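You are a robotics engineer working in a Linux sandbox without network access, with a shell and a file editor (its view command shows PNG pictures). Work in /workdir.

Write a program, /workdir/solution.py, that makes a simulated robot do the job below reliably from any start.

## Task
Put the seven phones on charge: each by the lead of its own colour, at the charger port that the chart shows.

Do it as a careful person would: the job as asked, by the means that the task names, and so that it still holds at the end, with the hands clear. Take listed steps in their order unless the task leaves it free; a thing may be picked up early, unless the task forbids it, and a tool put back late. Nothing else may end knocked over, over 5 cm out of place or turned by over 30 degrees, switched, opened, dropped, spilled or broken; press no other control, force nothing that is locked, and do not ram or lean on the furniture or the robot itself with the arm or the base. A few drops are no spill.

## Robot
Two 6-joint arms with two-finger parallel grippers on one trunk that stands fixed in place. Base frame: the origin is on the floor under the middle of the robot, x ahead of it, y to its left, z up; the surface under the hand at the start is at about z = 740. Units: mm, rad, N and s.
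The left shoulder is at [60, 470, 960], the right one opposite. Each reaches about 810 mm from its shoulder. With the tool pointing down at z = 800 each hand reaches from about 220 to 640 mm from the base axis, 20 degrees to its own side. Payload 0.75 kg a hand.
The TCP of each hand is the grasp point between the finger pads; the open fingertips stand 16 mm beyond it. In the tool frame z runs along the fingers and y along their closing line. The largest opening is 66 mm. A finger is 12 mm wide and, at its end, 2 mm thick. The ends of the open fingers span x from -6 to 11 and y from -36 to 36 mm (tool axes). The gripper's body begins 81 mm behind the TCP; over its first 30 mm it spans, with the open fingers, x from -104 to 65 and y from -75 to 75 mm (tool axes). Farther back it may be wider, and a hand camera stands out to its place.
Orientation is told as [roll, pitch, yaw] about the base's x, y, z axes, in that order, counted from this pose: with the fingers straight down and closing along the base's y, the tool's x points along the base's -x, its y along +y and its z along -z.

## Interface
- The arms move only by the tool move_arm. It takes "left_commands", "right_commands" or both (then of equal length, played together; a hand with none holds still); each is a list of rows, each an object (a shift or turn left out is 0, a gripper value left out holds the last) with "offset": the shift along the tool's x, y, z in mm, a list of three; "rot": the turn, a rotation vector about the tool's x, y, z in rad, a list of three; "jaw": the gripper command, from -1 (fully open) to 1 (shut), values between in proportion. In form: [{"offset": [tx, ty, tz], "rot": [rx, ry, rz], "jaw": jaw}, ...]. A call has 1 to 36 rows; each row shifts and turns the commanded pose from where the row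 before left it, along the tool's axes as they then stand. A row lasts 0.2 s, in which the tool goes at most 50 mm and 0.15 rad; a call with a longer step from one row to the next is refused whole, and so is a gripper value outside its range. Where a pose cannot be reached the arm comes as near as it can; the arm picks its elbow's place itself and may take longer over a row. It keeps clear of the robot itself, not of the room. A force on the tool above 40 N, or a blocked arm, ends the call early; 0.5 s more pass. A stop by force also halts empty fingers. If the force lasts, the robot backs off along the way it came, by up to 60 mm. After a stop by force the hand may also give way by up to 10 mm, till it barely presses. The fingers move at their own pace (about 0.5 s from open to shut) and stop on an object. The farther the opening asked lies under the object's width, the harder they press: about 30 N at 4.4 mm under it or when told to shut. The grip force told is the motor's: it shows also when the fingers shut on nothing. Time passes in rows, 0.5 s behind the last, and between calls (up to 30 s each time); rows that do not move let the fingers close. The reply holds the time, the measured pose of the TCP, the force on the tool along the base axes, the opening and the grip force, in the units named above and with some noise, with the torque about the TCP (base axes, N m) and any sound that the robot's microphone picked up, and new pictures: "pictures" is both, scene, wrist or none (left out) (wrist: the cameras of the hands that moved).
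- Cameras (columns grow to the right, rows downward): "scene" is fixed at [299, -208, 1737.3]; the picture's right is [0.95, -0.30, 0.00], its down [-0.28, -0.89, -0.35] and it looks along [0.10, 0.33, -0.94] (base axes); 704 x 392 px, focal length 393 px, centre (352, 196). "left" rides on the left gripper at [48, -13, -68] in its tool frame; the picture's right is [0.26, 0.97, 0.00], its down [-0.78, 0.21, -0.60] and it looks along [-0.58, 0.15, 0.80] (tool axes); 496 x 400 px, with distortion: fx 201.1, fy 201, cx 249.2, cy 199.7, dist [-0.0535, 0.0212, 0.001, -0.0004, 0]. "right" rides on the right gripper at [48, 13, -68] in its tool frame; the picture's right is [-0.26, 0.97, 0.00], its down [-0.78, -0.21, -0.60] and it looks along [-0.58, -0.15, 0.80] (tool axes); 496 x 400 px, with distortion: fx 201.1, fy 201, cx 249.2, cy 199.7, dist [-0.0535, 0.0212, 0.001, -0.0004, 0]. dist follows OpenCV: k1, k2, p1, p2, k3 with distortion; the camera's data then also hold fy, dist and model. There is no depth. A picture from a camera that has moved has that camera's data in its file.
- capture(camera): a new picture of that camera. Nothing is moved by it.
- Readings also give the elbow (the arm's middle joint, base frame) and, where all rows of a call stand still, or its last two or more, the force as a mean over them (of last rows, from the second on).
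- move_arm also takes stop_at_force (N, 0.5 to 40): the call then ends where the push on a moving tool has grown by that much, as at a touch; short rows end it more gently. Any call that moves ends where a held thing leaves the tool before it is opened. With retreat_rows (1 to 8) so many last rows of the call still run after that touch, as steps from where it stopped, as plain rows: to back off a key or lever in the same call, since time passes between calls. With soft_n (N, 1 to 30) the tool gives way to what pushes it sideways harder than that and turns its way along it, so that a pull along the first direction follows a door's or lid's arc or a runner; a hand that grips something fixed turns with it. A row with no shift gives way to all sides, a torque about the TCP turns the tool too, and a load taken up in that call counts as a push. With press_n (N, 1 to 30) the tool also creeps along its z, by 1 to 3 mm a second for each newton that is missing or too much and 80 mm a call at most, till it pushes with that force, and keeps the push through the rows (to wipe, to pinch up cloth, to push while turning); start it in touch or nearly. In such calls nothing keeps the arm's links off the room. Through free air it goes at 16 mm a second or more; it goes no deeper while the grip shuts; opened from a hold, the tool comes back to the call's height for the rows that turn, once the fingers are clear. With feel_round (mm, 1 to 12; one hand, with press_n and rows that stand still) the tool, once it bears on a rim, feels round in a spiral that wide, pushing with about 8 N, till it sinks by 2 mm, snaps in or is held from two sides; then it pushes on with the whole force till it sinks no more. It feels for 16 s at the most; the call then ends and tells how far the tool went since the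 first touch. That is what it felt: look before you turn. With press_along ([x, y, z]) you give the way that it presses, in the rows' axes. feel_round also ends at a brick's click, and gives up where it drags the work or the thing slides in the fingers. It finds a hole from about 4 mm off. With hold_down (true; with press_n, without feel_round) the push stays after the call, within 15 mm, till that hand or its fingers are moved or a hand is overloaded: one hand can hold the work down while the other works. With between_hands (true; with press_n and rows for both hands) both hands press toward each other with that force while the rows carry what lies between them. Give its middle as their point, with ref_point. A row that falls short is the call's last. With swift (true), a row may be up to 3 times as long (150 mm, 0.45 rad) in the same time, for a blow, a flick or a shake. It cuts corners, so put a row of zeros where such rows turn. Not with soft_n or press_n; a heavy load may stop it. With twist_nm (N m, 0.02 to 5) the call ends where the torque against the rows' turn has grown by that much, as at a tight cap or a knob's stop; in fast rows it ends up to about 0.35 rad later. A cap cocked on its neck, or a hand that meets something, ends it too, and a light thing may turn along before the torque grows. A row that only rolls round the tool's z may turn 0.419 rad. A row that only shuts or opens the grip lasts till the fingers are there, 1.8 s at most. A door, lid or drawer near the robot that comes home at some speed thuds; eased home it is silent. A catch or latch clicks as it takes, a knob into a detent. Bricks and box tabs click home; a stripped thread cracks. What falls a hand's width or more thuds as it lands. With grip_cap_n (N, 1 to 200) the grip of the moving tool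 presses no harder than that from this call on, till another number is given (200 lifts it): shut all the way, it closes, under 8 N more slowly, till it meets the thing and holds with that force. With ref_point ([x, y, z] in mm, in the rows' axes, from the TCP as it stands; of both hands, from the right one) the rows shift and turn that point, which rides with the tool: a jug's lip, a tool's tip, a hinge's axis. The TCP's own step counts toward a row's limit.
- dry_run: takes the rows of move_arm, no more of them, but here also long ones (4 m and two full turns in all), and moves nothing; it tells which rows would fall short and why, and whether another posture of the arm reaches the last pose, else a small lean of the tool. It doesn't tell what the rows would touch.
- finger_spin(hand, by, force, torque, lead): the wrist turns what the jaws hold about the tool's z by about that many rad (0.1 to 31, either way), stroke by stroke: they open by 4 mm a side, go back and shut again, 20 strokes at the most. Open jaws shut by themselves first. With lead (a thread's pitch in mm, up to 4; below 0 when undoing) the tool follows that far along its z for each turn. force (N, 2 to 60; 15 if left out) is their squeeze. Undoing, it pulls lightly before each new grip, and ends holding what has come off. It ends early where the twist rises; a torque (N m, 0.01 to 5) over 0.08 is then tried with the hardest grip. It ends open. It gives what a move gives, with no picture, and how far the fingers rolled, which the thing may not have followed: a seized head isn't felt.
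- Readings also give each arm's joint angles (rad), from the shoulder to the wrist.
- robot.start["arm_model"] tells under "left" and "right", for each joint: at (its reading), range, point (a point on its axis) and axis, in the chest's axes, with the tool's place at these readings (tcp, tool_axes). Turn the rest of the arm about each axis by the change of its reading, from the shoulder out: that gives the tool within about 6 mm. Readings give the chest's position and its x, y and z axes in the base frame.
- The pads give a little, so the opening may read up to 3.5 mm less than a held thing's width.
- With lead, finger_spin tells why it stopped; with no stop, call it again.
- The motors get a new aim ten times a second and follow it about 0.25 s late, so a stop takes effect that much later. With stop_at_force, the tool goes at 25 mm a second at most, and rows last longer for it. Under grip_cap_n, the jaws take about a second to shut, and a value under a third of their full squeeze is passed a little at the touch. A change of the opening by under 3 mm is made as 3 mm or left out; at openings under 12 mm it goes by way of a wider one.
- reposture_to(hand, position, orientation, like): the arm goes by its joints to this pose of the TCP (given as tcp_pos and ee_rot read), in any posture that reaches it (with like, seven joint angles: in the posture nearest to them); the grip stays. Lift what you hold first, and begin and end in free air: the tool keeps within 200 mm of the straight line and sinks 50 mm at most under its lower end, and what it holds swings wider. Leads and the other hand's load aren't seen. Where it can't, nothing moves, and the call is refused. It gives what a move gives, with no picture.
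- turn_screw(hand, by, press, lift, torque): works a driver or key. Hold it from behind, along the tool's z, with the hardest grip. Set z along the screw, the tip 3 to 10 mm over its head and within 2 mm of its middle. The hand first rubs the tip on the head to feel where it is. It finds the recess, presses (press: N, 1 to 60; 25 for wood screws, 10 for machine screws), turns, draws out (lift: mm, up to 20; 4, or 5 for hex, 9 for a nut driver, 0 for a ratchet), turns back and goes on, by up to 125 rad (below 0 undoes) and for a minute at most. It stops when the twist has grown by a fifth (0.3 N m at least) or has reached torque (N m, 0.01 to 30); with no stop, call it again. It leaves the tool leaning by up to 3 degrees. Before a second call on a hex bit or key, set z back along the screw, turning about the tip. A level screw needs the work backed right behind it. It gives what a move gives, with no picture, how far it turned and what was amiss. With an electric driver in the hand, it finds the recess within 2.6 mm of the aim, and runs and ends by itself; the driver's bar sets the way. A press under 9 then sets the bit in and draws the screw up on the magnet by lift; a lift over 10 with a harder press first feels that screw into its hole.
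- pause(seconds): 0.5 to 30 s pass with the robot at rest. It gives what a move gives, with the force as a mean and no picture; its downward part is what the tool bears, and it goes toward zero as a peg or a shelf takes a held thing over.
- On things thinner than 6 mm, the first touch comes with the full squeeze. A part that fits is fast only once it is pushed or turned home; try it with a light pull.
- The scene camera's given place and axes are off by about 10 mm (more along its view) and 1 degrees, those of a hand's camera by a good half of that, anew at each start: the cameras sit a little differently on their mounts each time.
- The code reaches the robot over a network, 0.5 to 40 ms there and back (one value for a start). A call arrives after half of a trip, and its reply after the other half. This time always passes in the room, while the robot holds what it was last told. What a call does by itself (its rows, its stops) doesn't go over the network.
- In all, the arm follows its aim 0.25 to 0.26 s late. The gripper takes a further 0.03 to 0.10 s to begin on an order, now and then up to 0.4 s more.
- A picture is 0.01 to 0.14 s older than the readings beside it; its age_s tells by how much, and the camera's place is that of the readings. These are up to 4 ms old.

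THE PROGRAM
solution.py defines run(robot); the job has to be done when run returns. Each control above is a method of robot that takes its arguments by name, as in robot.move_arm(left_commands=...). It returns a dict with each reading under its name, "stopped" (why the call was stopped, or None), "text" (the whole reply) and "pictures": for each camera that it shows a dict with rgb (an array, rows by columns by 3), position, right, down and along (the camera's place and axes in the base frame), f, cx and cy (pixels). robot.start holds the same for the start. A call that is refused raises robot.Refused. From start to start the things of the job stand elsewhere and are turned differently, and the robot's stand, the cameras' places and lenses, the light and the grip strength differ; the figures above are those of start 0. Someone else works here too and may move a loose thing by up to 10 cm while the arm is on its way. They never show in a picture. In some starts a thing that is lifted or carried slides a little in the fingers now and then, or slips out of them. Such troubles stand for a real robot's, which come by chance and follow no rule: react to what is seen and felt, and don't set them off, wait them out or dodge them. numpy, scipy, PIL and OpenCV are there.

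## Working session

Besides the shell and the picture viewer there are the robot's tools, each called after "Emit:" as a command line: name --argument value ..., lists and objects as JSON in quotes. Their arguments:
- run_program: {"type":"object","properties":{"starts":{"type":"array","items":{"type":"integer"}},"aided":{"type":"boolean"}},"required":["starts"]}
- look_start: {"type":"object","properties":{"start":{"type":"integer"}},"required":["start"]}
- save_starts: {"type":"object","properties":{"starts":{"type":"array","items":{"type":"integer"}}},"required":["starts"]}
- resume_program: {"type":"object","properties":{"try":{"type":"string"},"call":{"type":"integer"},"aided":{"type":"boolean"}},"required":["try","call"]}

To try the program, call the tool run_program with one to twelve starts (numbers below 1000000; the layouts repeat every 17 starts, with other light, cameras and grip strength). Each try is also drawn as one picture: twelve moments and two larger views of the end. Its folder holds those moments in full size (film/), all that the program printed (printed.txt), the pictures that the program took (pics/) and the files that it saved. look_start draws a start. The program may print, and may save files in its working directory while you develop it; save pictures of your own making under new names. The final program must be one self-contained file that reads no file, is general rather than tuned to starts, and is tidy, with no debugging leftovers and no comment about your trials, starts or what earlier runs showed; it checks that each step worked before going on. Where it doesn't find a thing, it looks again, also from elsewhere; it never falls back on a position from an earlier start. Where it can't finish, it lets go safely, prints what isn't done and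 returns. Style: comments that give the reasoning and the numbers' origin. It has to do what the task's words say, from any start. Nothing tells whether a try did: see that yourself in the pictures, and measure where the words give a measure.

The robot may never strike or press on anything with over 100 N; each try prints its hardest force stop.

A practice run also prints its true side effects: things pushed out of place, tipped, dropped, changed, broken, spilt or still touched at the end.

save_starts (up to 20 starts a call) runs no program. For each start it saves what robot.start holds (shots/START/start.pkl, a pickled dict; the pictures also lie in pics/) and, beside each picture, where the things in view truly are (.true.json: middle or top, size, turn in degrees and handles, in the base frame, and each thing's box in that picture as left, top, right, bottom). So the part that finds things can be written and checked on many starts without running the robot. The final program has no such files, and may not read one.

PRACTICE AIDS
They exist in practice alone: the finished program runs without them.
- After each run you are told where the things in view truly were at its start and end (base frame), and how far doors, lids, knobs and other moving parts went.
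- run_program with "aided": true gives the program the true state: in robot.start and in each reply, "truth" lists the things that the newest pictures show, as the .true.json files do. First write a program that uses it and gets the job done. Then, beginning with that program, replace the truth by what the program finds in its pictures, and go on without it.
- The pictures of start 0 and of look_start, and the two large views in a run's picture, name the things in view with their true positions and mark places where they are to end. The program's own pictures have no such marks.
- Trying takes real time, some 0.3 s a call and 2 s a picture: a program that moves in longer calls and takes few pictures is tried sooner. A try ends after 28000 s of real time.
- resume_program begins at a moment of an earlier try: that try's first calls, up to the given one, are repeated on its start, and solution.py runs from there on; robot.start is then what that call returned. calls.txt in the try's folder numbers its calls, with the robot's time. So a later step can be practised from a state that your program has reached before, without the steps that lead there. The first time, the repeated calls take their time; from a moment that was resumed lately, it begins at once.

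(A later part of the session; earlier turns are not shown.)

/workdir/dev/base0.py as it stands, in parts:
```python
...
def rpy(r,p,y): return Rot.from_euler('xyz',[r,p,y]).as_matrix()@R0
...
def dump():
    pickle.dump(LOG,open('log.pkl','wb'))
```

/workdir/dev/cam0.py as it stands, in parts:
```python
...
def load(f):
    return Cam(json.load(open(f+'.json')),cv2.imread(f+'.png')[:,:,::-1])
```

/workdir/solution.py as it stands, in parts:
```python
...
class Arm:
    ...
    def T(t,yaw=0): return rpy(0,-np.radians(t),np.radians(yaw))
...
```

```bash
cd /workdir; mkdir -p src; cat > src/a_geom.py <<'E'
import cv2
import numpy as np
from scipy.spatial.transform import Rotation

X, Y, Z = np.eye(3)
DEG = np.pi / 180


# ---------------------------------------------------------------- geometry

def turn(vector):
    return Rotation.from_rotvec(vector).as_matrix()


def turn_vector(matrix):
    return Rotation.from_matrix(matrix).as_rotvec()


def unit(v):
    return v / np.maximum(np.linalg.norm(v, axis=-1, keepdims=True), 1e-9)


class Pose:
    """A frame in its parent: calling it maps points, @ chains frames."""

    def __init__(self, R=np.eye(3), p=(0, 0, 0)):
        self.R, self.p = np.array(R, float), np.array(p, float)

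    def __matmul__(self, other):
        return Pose(self.R @ other.R, self(other.p))

    def __call__(self, points):
        return np.asarray(points, float) @ self.R.T + self.p

    def inv(self):
        return Pose(self.R.T, -self.R.T @ self.p)

    def moved(self, step):
        """Shifted by step[:3] and turned in place by step[3:], in the parent's axes."""
        return Pose(turn(step[3:6]) @ self.R, self.p + step[:3])

    def shifted(self, shift):
        return Pose(self.R, self.p + shift)

    def minus(self, other):
        return np.r_[self.p - other.p, turn_vector(self.R @ other.R.T)]

    @property
    def heading(self):
        """Where the frame's y axis says that it faces, as an angle from the parent's x."""
        return np.arctan2(-self.R[0, 1], self.R[1, 1])


def slopes(function, size):
    """Jacobian of function(step) at step = 0."""
    zero = function(np.zeros(size))
    return np.stack([(function(1e-5 * e) - zero) / 1e-5 for e in np.eye(size)], -1)


def spread(*sigmas):
    """Information matrix of independent errors with these standard deviations."""
    return np.diag(1 / np.hstack(sigmas) ** 2.0)


# ---------------------------------------------------------------- pictures

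class Picture:
    def __init__(self, data):
        self.rgb = data["rgb"].astype(np.float32)
        # The strongest channel tells any colour from black, whatever its hue.
        self.value = self.rgb.max(2)
        self.focal = np.array([data["f"], data.get("fy", data["f"])])
        self.centre = np.array([data["cx"], data["cy"]])
        self.dist = np.array(data.get("dist", np.zeros(5)), float)
        axes = np.array([data["right"], data["down"], data["along"]], float).T
        self.told = Pose(Rotation.from_matrix(axes).as_matrix(), data["position"])

    def pixels(self, points):
        """Camera-frame points to pixels; what is behind or far aside lands outside."""
        xy = np.clip(points[..., :2] / np.maximum(points[..., 2:], 1.0), -2.2, 2.2)
        x, y = xy[..., 0], xy[..., 1]
        k1, k2, p1, p2, k3 = self.dist
        r2 = x * x + y * y
        radial = 1 + r2 * (k1 + r2 * (k2 + r2 * k3))
        bent = np.stack([x * radial + 2 * p1 * x * y + p2 * (r2 + 2 * x * x),
                         y * radial + p1 * (r2 + 2 * y * y) + 2 * p2 * x * y], -1)
        return np.where((points[..., 2:] > 1.0) & (r2[..., None] < 4), bent * self.focal + self.centre, -1e3)

    def inside(self, uv, margin=3):
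        return ((uv > margin) & (uv < np.array(self.value.shape[::-1]) - 1 - margin)).all(-1)


def sample(image, uv, border=cv2.BORDER_REPLICATE):
    """The image at any array of pixel places."""
    flat = uv.reshape(-1, 2)
    grid = np.resize(flat, (len(flat) // 1024 + 1, 1024, 2)).astype(np.float32)
    values = cv2.remap(image, grid, None, cv2.INTER_LINEAR, borderMode=border)
    return values.reshape((-1,) + image.shape[2:])[:len(flat)].reshape(uv.shape[:-1] + image.shape[2:])


def find_edges(image, uv, normal, reach):
    """Nearest strong rise of the image along each normal: its offset (px) and contrast."""
    steps = np.arange(-reach - 1.5, reach + 1.6, 0.5)
    line = uv[:, None] + steps[:, None] * normal[:, None]
    across = (normal[:, ::-1] * [1, -1])[:, None]
    profile = sum(sample(image, line + s * across) for s in (-1, 0, 1)) / 3
    rise = profile[:, 4:] + profile[:, 3:-1] - profile[:, 1:-3] - profile[:, :-4]
    at = steps[2:-2]
    peak = (rise[:, 1:-1] >= rise[:, :-2]) & (rise[:, 1:-1] > rise[:, 2:])
    best = np.argmax(peak * rise[:, 1:-1] / (1 + (at[1:-1] / reach) ** 2), 1) + 1
    n = np.arange(len(uv))
    a, b, c = rise[n, best - 1], rise[n, best], rise[n, best + 1]
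    offset = at[best] + 0.25 * (a - c) / np.minimum(a - 2 * b + c, -1e-6)
    found = peak[n, best - 1] & (b > 0)
    return np.where(found, offset, 0), np.where(found, b / 2, 0)


class Edges:
    """Points on a thing's edges, each with the edge's direction and its brighter side."""

    def __init__(self):
        self.rows = np.zeros((0, 14))

    def line(self, a, b, bright, count, face=(0, 0, 0), room=50.0, tag=0):
        """face: the surface's normal; room: mm to the next edge, which blurs into this one."""
        a, b = np.array(a, float), np.array(b, float)
        rows = [np.r_[a + (b - a) * t, unit(b - a), unit(np.array(bright, float)), face, room, tag]
                for t in (np.arange(count) + 0.5) / count]
        self.rows = np.vstack([self.rows, rows])

    def where(self, keep):
        part = Edges()
        part.rows = self.rows[keep]
        return part

    @property
    def points(self):
        return self.rows[:, :3]

    @property
    def tags(self):
        return self.rows[:, 13]

    def project(self, picture, camera):
        """Pixels, normals toward the bright side, and which edges face the camera large enough."""
        view = camera.inv()
        uv = picture.pixels(view(self.points))
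        along = unit(picture.pixels(view(self.points + 0.1 * self.rows[:, 3:6])) - uv)
        normal = along[:, ::-1] * [1, -1]
        scale = 10 * ((picture.pixels(view(self.points + 0.1 * self.rows[:, 6:9])) - uv) * normal).sum(1)
        face = self.rows[:, 9:12]
        facing = ((unit(camera.p - self.points) * face).sum(1) > 0.2) | ~face.any(1)
        shown = picture.inside(uv) & facing & (abs(scale) * self.rows[:, 12] > 2)
        return uv, normal * np.sign(scale)[:, None], shown


def fit_edges(views, guess, prior, reaches, faint=4.0):
    """Pose of a camera in a thing's frame, by pulling the thing's edges onto the pictures'.

    views: (picture, image, edges, usable); usable(camera, edges, uv) says what is not hidden.
    Returns the pose, the information that the pictures gave, and the edges that sit right.
    """
    camera = guess
    for reach in reaches:
        information, pull, seated = np.zeros((6, 6)), np.zeros(6), []
        for picture, image, edges, usable in views:
            uv, normal, shown = edges.project(picture, camera)
            if usable:
                shown &= usable(camera, edges, uv)
            if shown.sum() < 3:
                continue
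            points, normal = edges.points[shown], normal[shown]
            offset, contrast = find_edges(image, uv[shown], normal, reach)
            J = slopes(lambda s: (picture.pixels(camera.moved(s).inv()(points)) * normal).sum(1), 6)
            # Neighbouring points share their errors, so each counts as good to half a pixel only.
            weight = (contrast > faint) * np.minimum(1, contrast / (4 * faint)) / (1 + (offset / (0.3 * reach)) ** 2)
            weight /= max(0.5, 0.25 * reach) ** 2
            information += J.T @ (J * weight[:, None])
            pull += J.T @ (weight * offset)
            seated += list(edges.tags[shown][(contrast > 2 * faint) & (abs(offset) < 0.6)])
        camera = camera.moved(np.linalg.solve(information + prior, pull - prior @ camera.minus(guess)))
    return camera, information, np.array(seated)
E
python - <<'E'
import pickle,numpy as np
GL=pickle.load(open('/workdir/dev/glyphs.pkl','rb'))
import textwrap
out=[]
for k,g in enumerate(GL):
    polys=[]
    for p in g:
        p=np.c_[p[:,0]*1.01-0.08,p[:,1]*1.01-0.31]
        polys.append(' '.join('%g,%g'%(round(u,1)+0,round(v,1)+0) for u,v in p))
    s=' / '.join(polys)
    L=textwrap.wrap(s,100)
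    out.append('    %d: '%(k+1)+'\n       '.join('"%s%s"'%(l,' ' if i<len(L)-1 else '') for i,l in enumerate(L))+',')
open('/workdir/dev/digits.txt','w').write('\n'.join(out));print('\n'.join(out))
E
cat > src/b_station.py <<E


# ---------------------------------------------------------------- the charging station
# Its frame is the program's world: the origin is on the table under the middle port, x runs
# into the ports and y along them to the left. The sizes (mm) are the station's own, measured
# by triangulation from hand-camera pictures; where it stands is found anew each time.

PORT_PITCH, PORT_Z = 46.0, 20.16
CHARGER_TOP, CHARGER_DEPTH, CHARGER_HALF = 42.2, 42.0, 168.0
PHONE_PITCH, PHONE_X, SOCKET_Z, PHONE_TOP = 84.0, 49.6, 55.83, 61.3

# Outlines of the numerals on the charger's top (mm to the right, mm behind its face).
# The chart is set in the same type.
DIGITS = {
$(cat dev/digits.txt)
}
DIGITS = {n: [np.array([p.split(",") for p in loop.split()], float) for loop in text.split("/")]
          for n, text in DIGITS.items()}


def port_place(number):
    return np.array([0, PORT_PITCH * (4 - number), PORT_Z])


def socket_place(slot):
    """Socket of the phone in this slot of the rack, counted from 0 at the left."""
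    return np.array([PHONE_X, PHONE_PITCH * (3 - slot), SOCKET_Z])


def station_edges():
    edges = Edges()

    def frame(middle, width, height, inward, corner, counts, room, tag):
        for s in (1, -1):
            w, h = (width / 2 - corner) * Y, (height / 2 - corner) * Z
            top, side = middle + s * height / 2 * Z, middle + s * width / 2 * Y
            edges.line(top - w, top + w, -inward * s * Z, counts[0], -X, room, tag)
            edges.line(side - h, side + h, -inward * s * Y, counts[1], -X, room, tag)

    for number, loops in DIGITS.items():
        port = port_place(number)
        foot = port[1] * Y
        frame(port, 28.22, 16.32, 1, 2.0, (8, 5), 5.7, 0)  # light bezel
        frame(port, 13.34, 5.73, -1, 1.0, (4, 2), 3.3, 1)  # dark mouth
        edges.line(foot - 23 * Y, foot + 23 * Y, -Z, 4, -X, 7, 2)
        for loop in loops:
            top = foot + np.c_[loop[:, 1], -loop[:, 0], np.full(len(loop), CHARGER_TOP)]
            # The face repeats the numeral at 0.45 of that size.
            face = foot + np.c_[0 * loop[:, 0], -0.446 * loop[:, 0], 28.66 + 0.446 * loop[:, 1]]
            for outline, normal, room, tag in ((top, Z, 4.0, 3), (face, -X, 2.0, 4)):
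                for a, b in zip(outline, np.roll(outline, -1, 0)):
                    length = np.linalg.norm(b - a)
                    if length > 1.5:
                        edges.line(a, b, np.cross(normal, b - a), max(1, int(length / 3)), normal, room, tag)
        socket = socket_place(number - 1)
        frame(socket, 9.12, 3.1, -1, 0.8, (4, 2), 2.2, 5)
        top = np.array([0, socket[1], PHONE_TOP])
        edges.line(top + [52.95, -22, 0], top + [52.95, 22, 0], -X, 10, Z, 4, 6)  # screen in its case
        for s, x in ((1, 74.37), (-1, 104.15)):  # white label on the screen
            edges.line(top + [62, 31.75 * s, 0], top + [125, 31.75 * s, 0], s * Y, 8, Z, 4, 7)
            edges.line(top + [76, 21.39 * s, 0], top + [102, 21.39 * s, 0], -s * Y, 6, Z, 4, 8)
            edges.line(top + [x, -19, 0], top + [x, 19, 0], s * X, 8, Z, 4, 9)
    return edges


STATION = station_edges()


def behind_charger(eye, points):
    """Which points the charger hides from the eye."""
    x, z = points[:, 0], points[:, 2]
    over = [z + (eye[2] - z) * (x - rim) / np.maximum(x - eye[0], 1) for rim in (2, CHARGER_DEPTH - 2)]
    return (x > CHARGER_DEPTH + 3) & (np.minimum(*over) < CHARGER_TOP) & (abs(points[:, 1]) < CHARGER_HALF)


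def station_tones():
    """Points of the station that are surely light (+1) or dark (-1), for a first rough match."""
    spots = []
    for k in range(7):
        phone, port = socket_place(k)[1], port_place(k + 1)[1]
        spots += [(x, phone + y, PHONE_TOP, 1) for x in (80, 98) for y in (-15, 15)]
        spots += [(x, phone + y, PHONE_TOP, -1) for x, y in ((63, -16), (63, 16), (114, -16), (114, 16))]
        spots += [(PHONE_X, phone + y, 57, 0.5) for y in (-20, 20)]
        spots += [(x, port + y, z, -1) for x, z in ((0, 6), (12, CHARGER_TOP), (34, CHARGER_TOP)) for y in (-19, 19)]
        spots += [(-18, port + y, 0, 1) for y in (-12, 12)]
    spots += [(x, s * (CHARGER_HALF + 30), 0, 1) for x in (-10, 10) for s in (1, -1)]
    spots = np.array(spots, float)
    return spots[:, :3], spots[:, 3] - spots[:, 3].mean()


def search_station(picture, camera):
    """Likeliest poses of the camera in the station's frame, given its rough pose in the base's."""
    spots, tones = station_tones()
    image = cv2.GaussianBlur(np.log(picture.value + 20), (0, 0), 2.0)
    # The station faces the robot on the table within its reach; the height is searched too,
    # as that takes up the error of some degrees in the camera's pitch.
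    places = np.mgrid[400:620:8, -100:300:8, 700:781:10].reshape(3, -1).T.astype(np.float32)
    found = []
    for yaw in np.arange(-12, 13, 4) * DEG:
        seen = camera.inv()(spots @ turn(yaw * Z).T).astype(np.float32)
        shifts = (places @ camera.R).astype(np.float32)
        uv = picture.pixels(seen + shifts[:, None])
        values = sample(image, uv)
        values -= values.mean(1, keepdims=True)
        score = values @ tones / (np.linalg.norm(values, axis=1) + 1) * (picture.inside(uv).mean(1) > 0.7)
        found += [(score[i], yaw, places[i]) for i in np.argsort(-score)[:3]]
    found.sort(key=lambda item: -item[0])
    return [Pose(turn(yaw * Z), place).inv() @ camera for _, yaw, place in found[:6]]
E
cat > src/c_hand.py <<'E'


# ---------------------------------------------------------------- the hand as its camera sees it

def nominal_mount(side):
    """The hand camera in the tool frame, as the robot's description gives it."""
    s = 1 if side == "left" else -1
    axes = np.array([[0.256 * s, 0.9667, 0], [-0.7756, 0.2054 * s, -0.597], [-0.5771, 0.1527 * s, 0.8023]])
    return Pose(Rotation.from_matrix(axes.T).as_matrix(), [47.6, -12.8 * s, -67.9])


def finger_edges(side, opening):
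    """The straight stretches of the fingers' outline in the tool frame (measured in pictures)."""
    edges = Edges()
    for s in (1, -1):
        def at(x, y, z):
            return np.array([x, s * (y + opening / 2 - 0.12), z])
        # The camera sits over one finger, whose inner side shows only when it is wide open.
        if (s == 1) == (side == "left") or opening > 60:
            edges.line(at(-0.42, 0, 16), at(-18.73, 5.1, -34), [-1, -s, 0], 25)
            edges.line(at(1.5, 0, 16), at(7, 0, 16), [0, -s, 1], 5)
        edges.line(at(9.29, 2.14, 16), at(15.27, 15.29, -14), [1, 0, 1], 20)
    return edges


def fit_mount(side, shots):
    """Where the camera really sits on the hand, from (picture, opening) pairs; None if unsure."""
    nominal = nominal_mount(side)
    views = [(picture, picture.value, finger_edges(side, opening), None) for picture, opening in shots]
    shifts = np.mgrid[-16:17:2, -16:17:2, -18:19:3].reshape(3, -1).T
    score = -1e-4 * (shifts ** 2).sum(1)
    for picture, image, edges, _ in views:
        _, normal, _ = edges.project(picture, nominal)
        uv = picture.pixels(nominal.inv()(edges.points - shifts[:, None]))
        tone = cv2.GaussianBlur(np.log(image + 20), (0, 0), 2)
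        score = score + (sample(tone, uv + 4 * normal) - sample(tone, uv - 4 * normal)).mean(1)
    fits = [fit_edges(views, nominal.shifted(shifts[i]), spread([8] * 3, [0.6 * DEG] * 3), (8, 6, 4, 3, 2, 2, 1.5))
            for i in np.argsort(-score)[:3]]
    mount, _, seated = max(fits, key=lambda fit: len(fit[2]))
    return mount if len(seated) > 0.6 * sum(len(view[2].rows) for view in views) else None
E
cat > dev/t1.py <<'E'
import pickle,glob,time,sys
exec(''.join(open(f).read() for f in sorted(glob.glob('/workdir/src/[a-c]_*.py'))))
np.set_printoptions(suppress=True,linewidth=200,precision=2)
sys.path.insert(0,'dev');from kin import rpy
OUT={}
def usable(cam,edges,uv): return ~behind_charger(cam.p,edges.points)
for run in sorted(glob.glob('runs/007*')):
    log=pickle.load(open(run+'/log.pkl','rb'))
    for side in ('left','right'):
        t=time.time()
        m=fit_mount(side,[(Picture(l['r']['pictures'][side]),l['r'][side+'_opening']) for l in log if l['tag']=='f' and l['side']==side][:2])
        print(run,side,m.minus(nominal_mount(side))*np.r_[1,1,1,57,57,57],round(time.time()-t,2))
        S=None;obs=[]
        for l in log:
            if l['tag']!='s' or l['side']!=side or not l['r']['pictures']: continue
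            r=l['r'];pic=Picture(r['pictures'][side]);cam=Pose(rpy(*r[side+'_ee_rot']),r[side+'_tcp_pos'])@m
            V=[(pic,pic.value,STATION,usable)];t=time.time()
            if S is None:
                fits=[fit_edges(V,g,spread([20]*3,[.06]*3),(8,6,5,4,3,3,2,2,1.5)) for g in search_station(pic,cam)]
                print([len(f[2]) for f in fits]);c,I,se=max(fits,key=lambda f:len(f[2]));S=cam@c.inv()
            else:
                fits=[fit_edges(V,(S.inv()@cam).shifted(d),spread([20]*3,[.06]*3),(12,10,8,6,5,4,3,3,2,2,1.5)) for d in [np.zeros(3),6*Y,-6*Y,6*Z,-6*Z]]
                c,I,se=max(fits,key=lambda f:len(f[2]))
            print('  ',len(se),[len(f[2]) for f in fits],(cam@c.inv()).minus(Pose())*np.r_[1,1,1,57,57,57],np.sqrt(np.diag(np.linalg.inv(I)))*np.r_[1,1,1,57,57,57],round(time.time()-t,2)) if '10' in run else print(len(se),end=' ')
            obs.append((np.array(r[side+'_joint angles']),c.R,c.p,I,len(se),np.bincount(se.astype(int),minlength=10)))
        print();OUT[run,side]=(m.R,m.p,obs)
pickle.dump(OUT,open('dev/obs.pkl','wb'))
E
python dev/t1.py
```

```text
    1: "-1.5,26.1 -7.2,22.3 -6.9,19.1 -1.9,22 -1.6,7.4 -7,7.3 -6.8,4.1 7.4,4.1 7.3,7.2 2.8,7.3 2.3,8.3 "
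       "2.5,25.8",
    2: "-3.8,25.7 -6.7,23.3 -7.8,19.8 -3.8,19.5 -2.2,22.1 0,22.5 2.2,21.3 2.1,18.2 -7.2,9.2 -8.1,4.4 6.8,4.3 "
       "6.8,7.8 -3.6,7.9 5.6,15.8 6.9,20 5.7,24 1.6,26.2",
    3: "-1.3,26.4 -5.9,24.5 -8.1,20.3 -4.1,19.8 -1.6,22.6 2,21.9 2.2,17.9 -2.7,16.7 -2.6,13.9 2.7,12.8 "
       "2.7,8.3 -1.6,7.3 -4.3,10.5 -8.1,10.2 -7.2,7.1 -4.5,4.8 0.5,4 5.4,5.5 7.3,9.6 6.4,13.3 3.5,15.4 "
       "6.6,18.4 6.5,22.6 3.9,25.4",
    4: "0.6,26.1 -8.5,11.9 -8.4,8.7 1.2,8.6 1.3,4.2 5.2,4.2 5.4,8.4 8.1,8.7 8.1,11.6 5.3,12 5.5,26 / "
       "1.2,21.3 1.3,11.8 -5.2,11.7",
    5: "-6.6,26.1 -7.3,13.8 -3.7,13.7 -1.3,15.2 1.2,15.1 3.1,13.2 3.1,9.8 1.2,7.6 -2.2,7.7 -4.2,10.1 "
       "-8.1,9.7 -6.4,6.1 -2.3,4.1 3.6,4.7 7.2,8.6 7.1,15 3.2,18.8 -3,18.2 -2.8,22 -2,22.6 6.1,22.7 6.3,25.5 "
       "5.3,26.1",
    6: "1.1,26.3 -3,25.5 -5.8,23.1 -7.5,19.1 -7.7,12.1 -5.9,7 -2.5,4.4 2.1,4.3 5.8,6.5 7.2,10.5 6.6,15 "
       "4,17.7 0.3,18.3 -3.6,16.6 -3,20.2 -1.3,22.4 1.1,22.4 3.2,20.5 6.7,21.2 4.9,24.8 / -0.8,14.9 1.9,14.3 "
       "3,11.8 2.5,8.6 0.2,7.3 -2.1,8 -3.3,10.3 -3.1,13.5",
    7: "7,26.2 -6.5,26.3 -7.8,25.5 -7.7,22.4 2.7,22.3 -3.1,12.1 -4.7,4.3 -0.4,4.3 1.3,12.5 7.2,22.9",
runs/007_start10 left [ 2.49  4.91 -1.01 -0.56 -0.21 -0.13] 0.16
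[63, 186, 54, 62, 111, 101]
   186 [63, 186, 54, 62, 111, 101] [528.83 182.08 748.62   0.99  -1.17  -9.49] [0.44 0.52 0.78 0.08 0.2  0.09] 1.5
   69 [69, 69, 67, 54, 68] [523.59 180.31 755.07   4.81   1.33  -6.83] [0.83 1.15 1.6  0.15 0.37 0.2 ] 0.13
   29 [21, 26, 15, 18, 29] [534.96 181.84 750.72   4.12  -5.75  -8.16] [1.8  2.12 1.62 0.33 0.47 0.53] 0.11
   45 [34, 45, 33, 31, 41] [527.54 176.68 752.6    0.25   1.34  -9.26] [0.33 0.62 0.82 0.11 0.25 0.15] 0.13
   75 [51, 41, 52, 59, 75] [535.65 179.65 752.21   2.01  -5.41  -8.06] [0.28 0.39 0.48 0.08 0.18 0.08] 0.15
   177 [52, 62, 53, 45, 177] [529.24 182.02 757.66   3.31  -1.58  -6.22] [0.26 0.33 0.53 0.08 0.21 0.08] 0.14
   67 [64, 67, 31, 34, 34] [529.46 174.52 752.53   2.7   -7.27  -5.31] [0.51 0.51 1.01 0.1  0.32 0.18] 0.11
   108 [35, 76, 25, 108, 32] [527.76 177.81 742.85   5.19   1.92  -6.01] [0.55 1.08 1.32 0.11 0.45 0.28] 0.13
   32 [25, 32, 13, 25, 26] [529.71 174.83 747.46  -0.72  -5.29 -10.45] [0.43 0.99 1.08 0.11 0.32 0.24] 0.12
   48 [37, 29, 27, 27, 48] [541.09 185.15 760.17   2.2  -13.74 -13.07] [2.02 1.63 4.29 0.16 1.07 0.32] 0.11
   105 [90, 105, 59, 89, 59] [531.24 173.93 750.56   5.    -1.76  -4.42] [4.53 1.86 4.88 0.27 1.51 0.61] 0.11
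   180 [92, 166, 71, 180, 60] [521.07 172.4  745.33   6.64  -3.51  -2.69] [0.6  0.97 1.33 0.13 0.28 0.16] 0.13
   27 [20, 20, 19, 22, 27] [519.97 191.03 758.64   0.36  -1.18 -13.53] [12.99  4.6  28.49  0.37  6.85  1.43] 0.09
   75 [31, 52, 46, 75, 45] [536.12 182.16 734.82   4.05  -2.7   -7.41] [1.38 0.99 1.44 0.17 0.42 0.12] 0.14

runs/007_start10 right [ 4.76 -0.33 12.13  0.82  0.18  0.26] 0.13
[90, 65, 412, 87, 138, 159]
   412 [90, 65, 412, 87, 138, 159] [503.87  82.16 727.13   3.99   4.86  -4.69] [0.22 0.27 0.38 0.04 0.1  0.05] 1.27
   63 [34, 30, 19, 34, 63] [501.81  75.75 739.76   3.94   0.45  -3.85] [0.63 0.73 0.95 0.12 0.25 0.13] 0.11
   61 [33, 13, 48, 24, 61] [514.44  83.87 728.69   4.55  -0.36  -6.53] [0.61 0.74 0.57 0.12 0.22 0.19] 0.09
   495 [90, 61, 91, 97, 495] [508.71  85.07 735.67   4.48   4.77  -4.78] [0.09 0.12 0.14 0.03 0.06 0.03] 0.13
   256 [53, 96, 40, 41, 256] [511.9   75.11 731.99   4.27   2.76  -4.93] [0.28 0.44 0.6  0.06 0.23 0.14] 0.11
   36 [36, 28, 31, 26, 33] [500.96  79.81 729.62   3.9    7.44  -5.93] [0.72 0.85 1.08 0.13 0.34 0.37] 0.1
   37 [35, 34, 25, 36, 37] [518.28  90.27 729.94   4.43  -1.02  -6.18] [1.49 2.17 3.1  0.3  0.75 0.45] 0.09
   186 [77, 186, 55, 34, 144] [512.15  70.62 728.12   3.48   2.15  -5.7 ] [0.79 0.79 2.04 0.08 0.6  0.19] 0.09
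   194 [187, 194, 43, 77, 193] [510.91  72.67 731.78   3.45   4.39  -5.94] [0.4  0.55 0.91 0.09 0.19 0.09] 0.11

runs/007_start14 left [ 5.89 -1.73  6.61 -0.72 -0.04  0.06] 0.13
[189, 159, 453, 96, 93, 58]
453 365 148 248 528 579 279 237 165 133 177 256 14 447 
runs/007_start14 right [-2.49  5.28 -0.56  1.12  0.14  0.21] 0.14
[166, 110, 228, 104, 45, 54]
228 186 159 259 247 150 83 121 121 
runs/007_start2 left [-4.23  0.02  3.99  0.24 -0.36 -0.1 ] 0.16
[67, 52, 73, 77, 81, 89]
89 66 46 77 100 62 65 51 48 54 43 66 27 80 
runs/007_start2 right [-2.02  7.09 -5.01  0.6  -0.12 -0.39] 0.17
[475, 86, 78, 476, 67, 131]
476 366 57 527 262 149 113 109 180 
runs/007_start7 left [ 4.9  -0.45 -6.06 -0.2   0.25 -0.47] 0.16
[487, 106, 117, 113, 113, 116]
487 426 204 293 565 604 286 285 218 173 174 245 20 162 
runs/007_start7 right [-4.79 -3.11 10.97  0.13 -0.15  0.47] 0.16
[79, 84, 36, 96, 56, 73]
96 56 37 111 78 51 54 37 56 
runs/007_start8 left [-12.13   4.67  11.39  -0.33  -0.51   0.01] 0.14
[156, 126, 68, 134, 71, 81]
156 209 114 143 252 207 133 168 119 237 186 226 32 102 
runs/007_start8 right [ 3.64  3.23 -6.33 -0.4   0.32  0.82] 0.16
[418, 113, 418, 179, 132, 418]
418 344 262 493 334 204 84 124 161 
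```

```bash
cd /workdir; cat > dev/t2.py <<'E'
import pickle,glob,time,sys
exec(''.join(open(f).read() for f in sorted(glob.glob('/workdir/src/[a-c]_*.py'))))
O=pickle.load(open('dev/obs.pkl','rb'));ims=[]
for (run,side),(mR,mp,obs) in O.items():
    log=pickle.load(open(run+'/log.pkl','rb'))
    l=[l for l in log if l['tag']=='s' and l['side']==side][0];pic=Picture(l['r']['pictures'][side])
    im=cv2.resize(pic.rgb[:,:,::-1],None,fx=2,fy=2).astype(np.uint8)
    uv,_,sh=STATION.project(pic,Pose(obs[0][1],obs[0][2]))
    for u in uv[sh]: cv2.circle(im,(int(u[0]*2+1),int(u[1]*2+1)),1,(255,255,0),-1)
    im=im[::-1,::-1][330:730].copy();cv2.putText(im,run[9:]+side,(5,390),0,.8,(0,0,255),2);ims.append(im)
cv2.imwrite('v/a.png',np.vstack([np.hstack(ims[i:i+2]) for i in range(0,10,2)]))
E
python dev/t2.py
```

```text
(no output)
```

View /workdir/v/a.png

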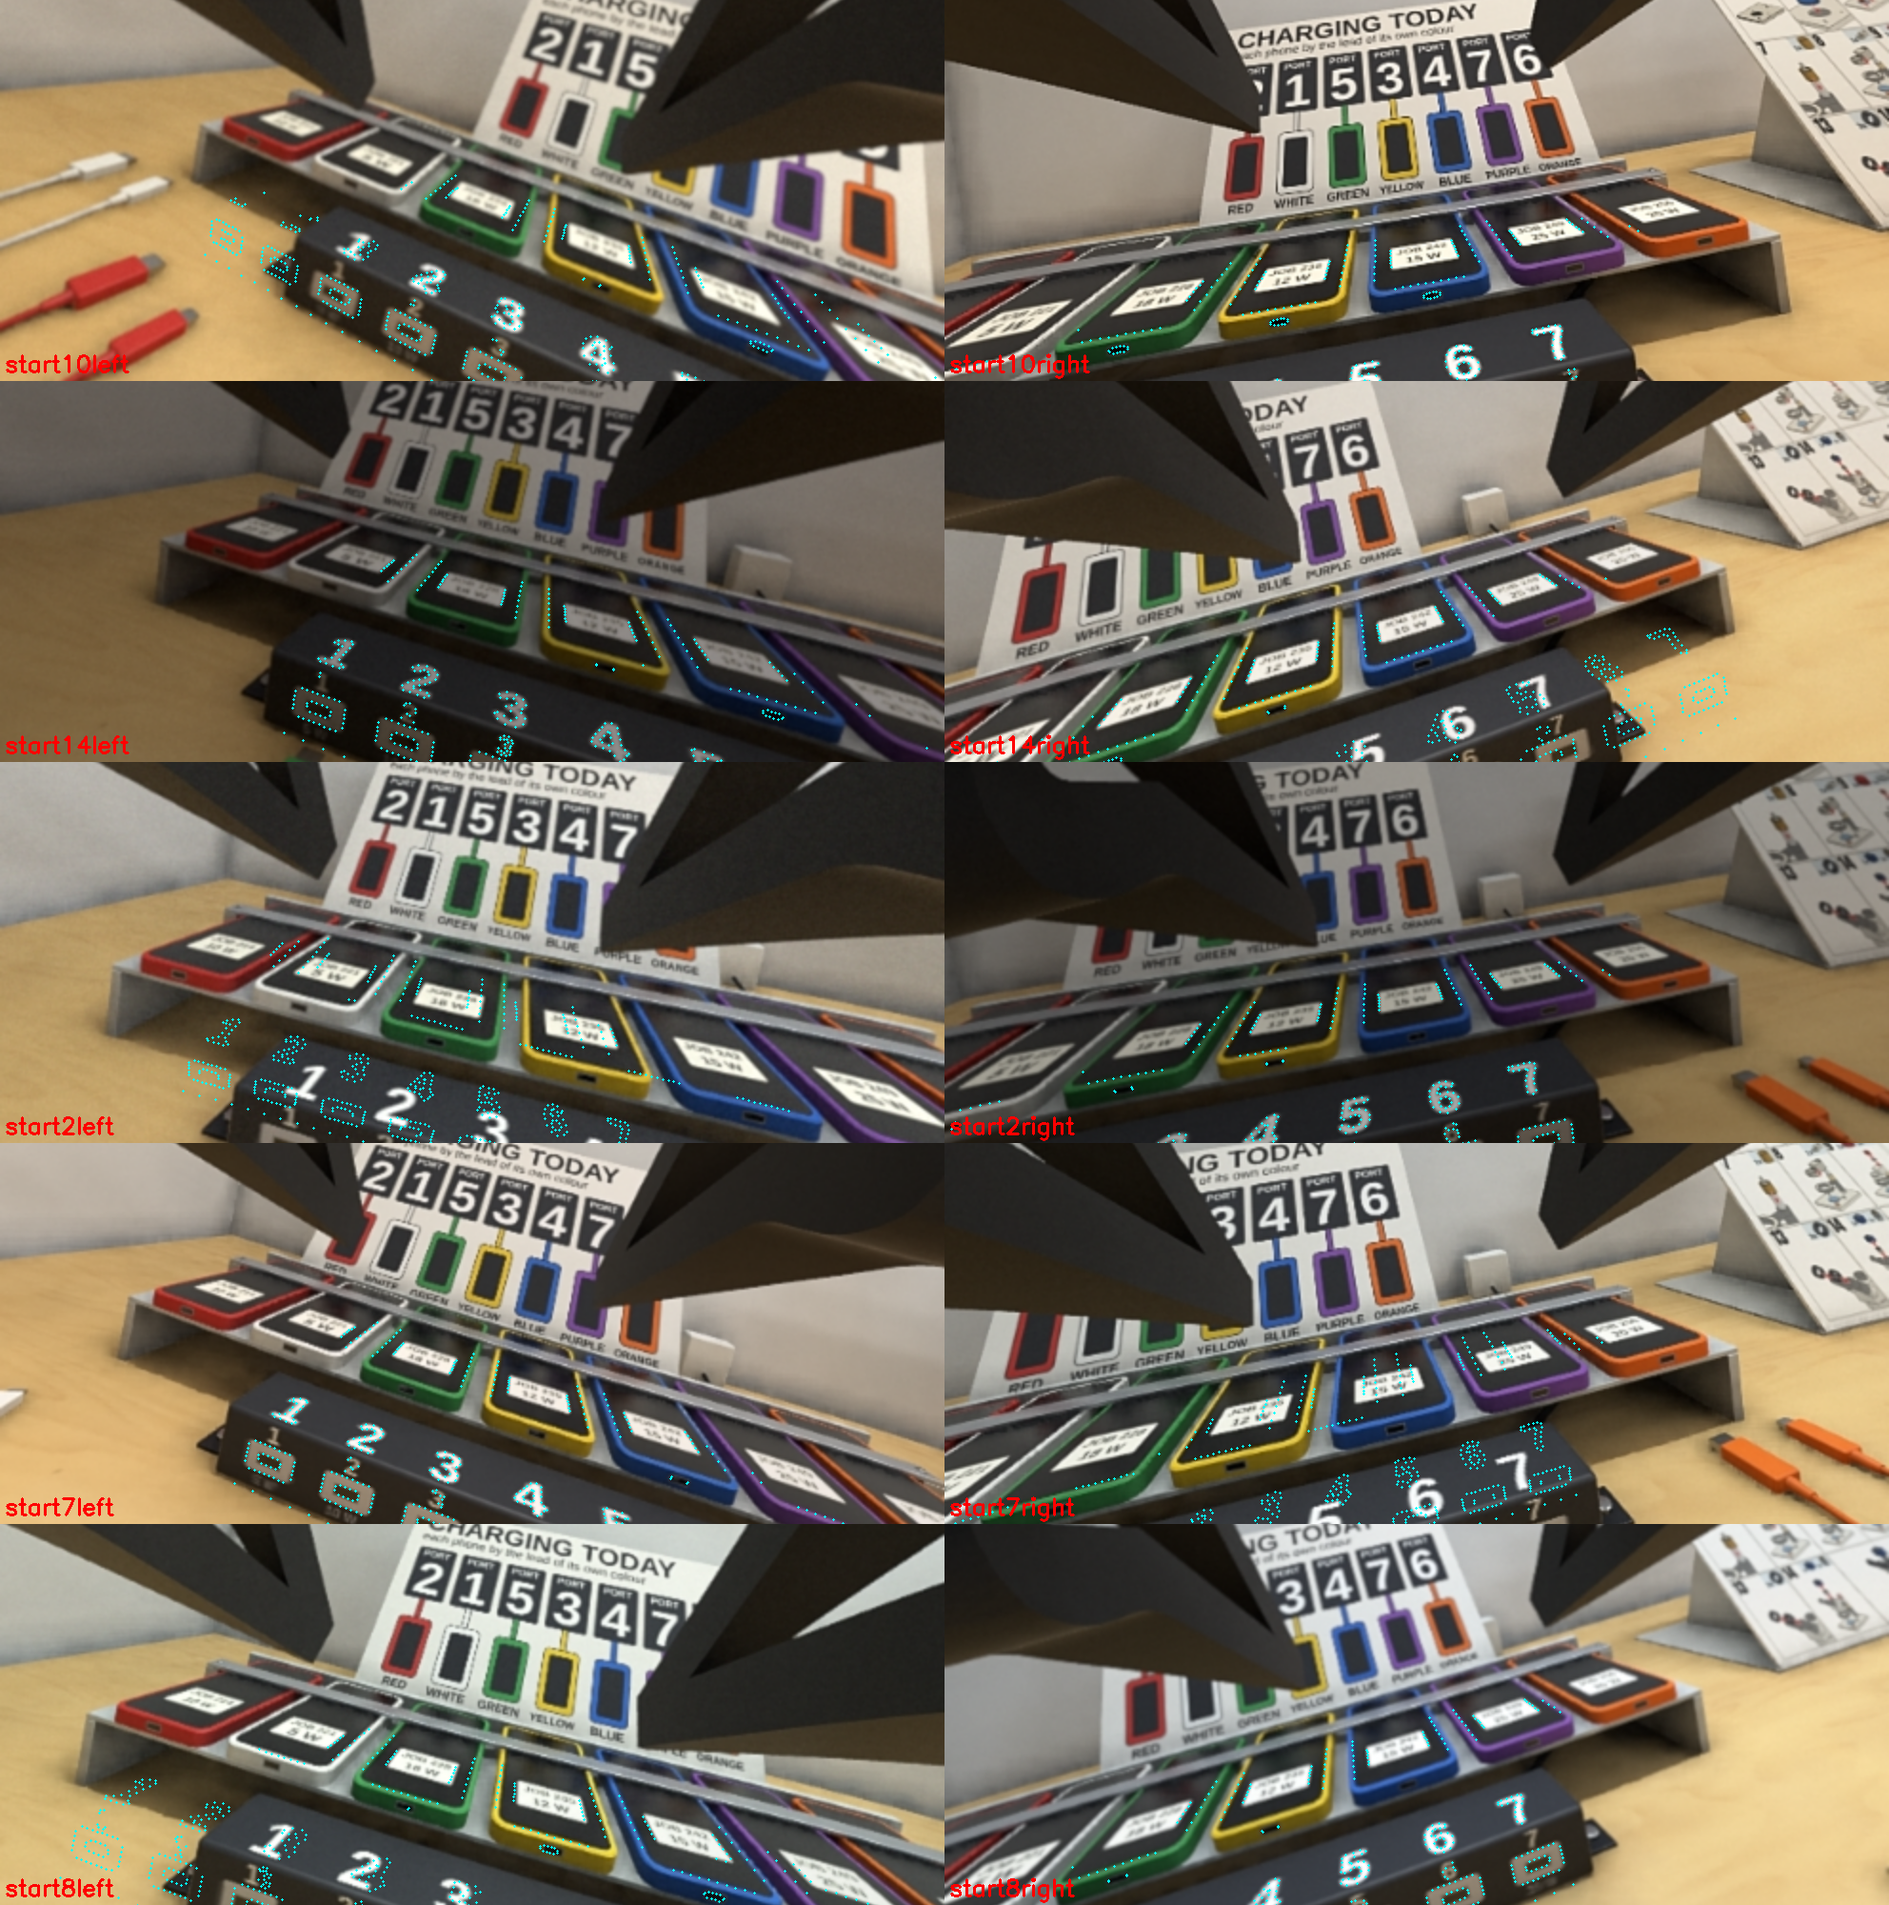

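```bash
cd /workdir; cat > dev/hull.py <<'E'
import pickle,glob,time,sys
exec(''.join(open(f).read() for f in sorted(glob.glob('/workdir/src/[a-c]_*.py'))))
np.set_printoptions(suppress=True,linewidth=200,precision=1)
V=[]
for run in sorted(glob.glob('runs/007*')):
    log=pickle.load(open(run+'/log.pkl','rb'))
    for side in ('left','right'):
        sh=[(Picture(l['r']['pictures'][side]),l['r'][side+'_opening']) for l in log if l['tag']=='f' and l['side']==side]
        m=fit_mount(side,sh[:2])
        V+=[(p,o,m,side) for p,o in sh]
def fill(pic,cam,parts,op):
    im=np.zeros(pic.value.shape,np.uint8)
    for s in (1,-1):
        for P in parts:
            Q=cam.inv()((P+[0,op/2,0])*[1,s,1]);xy=Q[:,:2]/np.maximum(Q[:,2:],1)
            h=cv2.convexHull(xy.astype(np.float32))[:,0]
            xy=np.concatenate([np.linspace(a,b,12) for a,b in zip(h,np.roll(h,-1,0))]);r=np.linalg.norm(xy,axis=1,keepdims=True);xy=xy/np.maximum(1,r/1.9)
            cv2.fillPoly(im,[np.round(pic.pixels(np.c_[xy*10,np.full(len(xy),10)])*8).astype(np.int32)],1,shift=3)
    return im
parts=[np.array([[-.42,-.12,16],[9.29,-.12,16],[9.29,2.0,16],[-22.5,6,-44],[18,6,-30],[15.3,15.3,-14],[18.5,22,-30],[-22,30,-44]]),
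 np.array([[22,8,-22],[22,30,-22],[24,8,-45],[24,40,-45],[-20,40,-35],[-22,7,-48],[10,30,-17],[20,38,-30]],float)]
M=[]
for p,o,m,side in V:
    v=cv2.GaussianBlur(p.rgb,(0,0),1);tb=np.median(v[20:120,:,0]);dark=((v[...,0]-v[...,2])<0.15*tb)&(v.max(2)<0.62*tb);M.append(dark)
def cost(parts):
    c=0
    for (p,o,m,side),d in zip(V,M):
        f=fill(p,m,parts,o)>0;c+=(d&~f)[:340].sum()*3+(f&~d).sum()
    return c
best=cost(parts);rng=np.random.default_rng(0);t=time.time()
while time.time()-t<150:
    q=[P.copy() for P in parts];k=rng.integers(2);i=rng.integers(3 if k==0 else 0,8);q[k][i]+=rng.normal(size=3)*rng.choice([.5,2,4]);q[k][i,2]=max(q[k][i,2],-55)
    c=cost(q)
    if c<best: best,parts=c,q
print(best,[P.round(1).tolist() for P in parts])
ims=[]
for p,o,m,side in V[::2][:15]+V[-1:]:
    im=p.rgb[:,:,::-1].astype(np.uint8).copy();cv2.drawContours(im,cv2.findContours(fill(p,m,parts,o),0,1)[0],-1,(255,255,0),1);ims.append(im[::-1,::-1][:300])
cv2.imwrite('v/a.png',np.vstack([np.hstack(ims[i:i+4]) for i in range(0,16,4)]))
E
python dev/hull.py
```

```text
450214 [[[-0.4, -0.1, 16.0], [9.3, -0.1, 16.0], [9.3, 2.0, 16.0], [-24.0, 7.0, -50.2], [19.7, 4.9, -23.8], [17.8, 20.0, -27.3], [20.7, 28.1, -43.5], [-30.8, 75.0, -37.5]], [[10.0, 9.0, -22.3], [11.8, 24.5, -32.4], [28.1, 7.0, -48.4], [32.1, 21.4, -54.9], [-33.3, 85.4, -55.0], [-21.2, 5.8, -54.6], [4.0, 28.0, -24.7], [25.9, 28.8, -43.9]]]
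```

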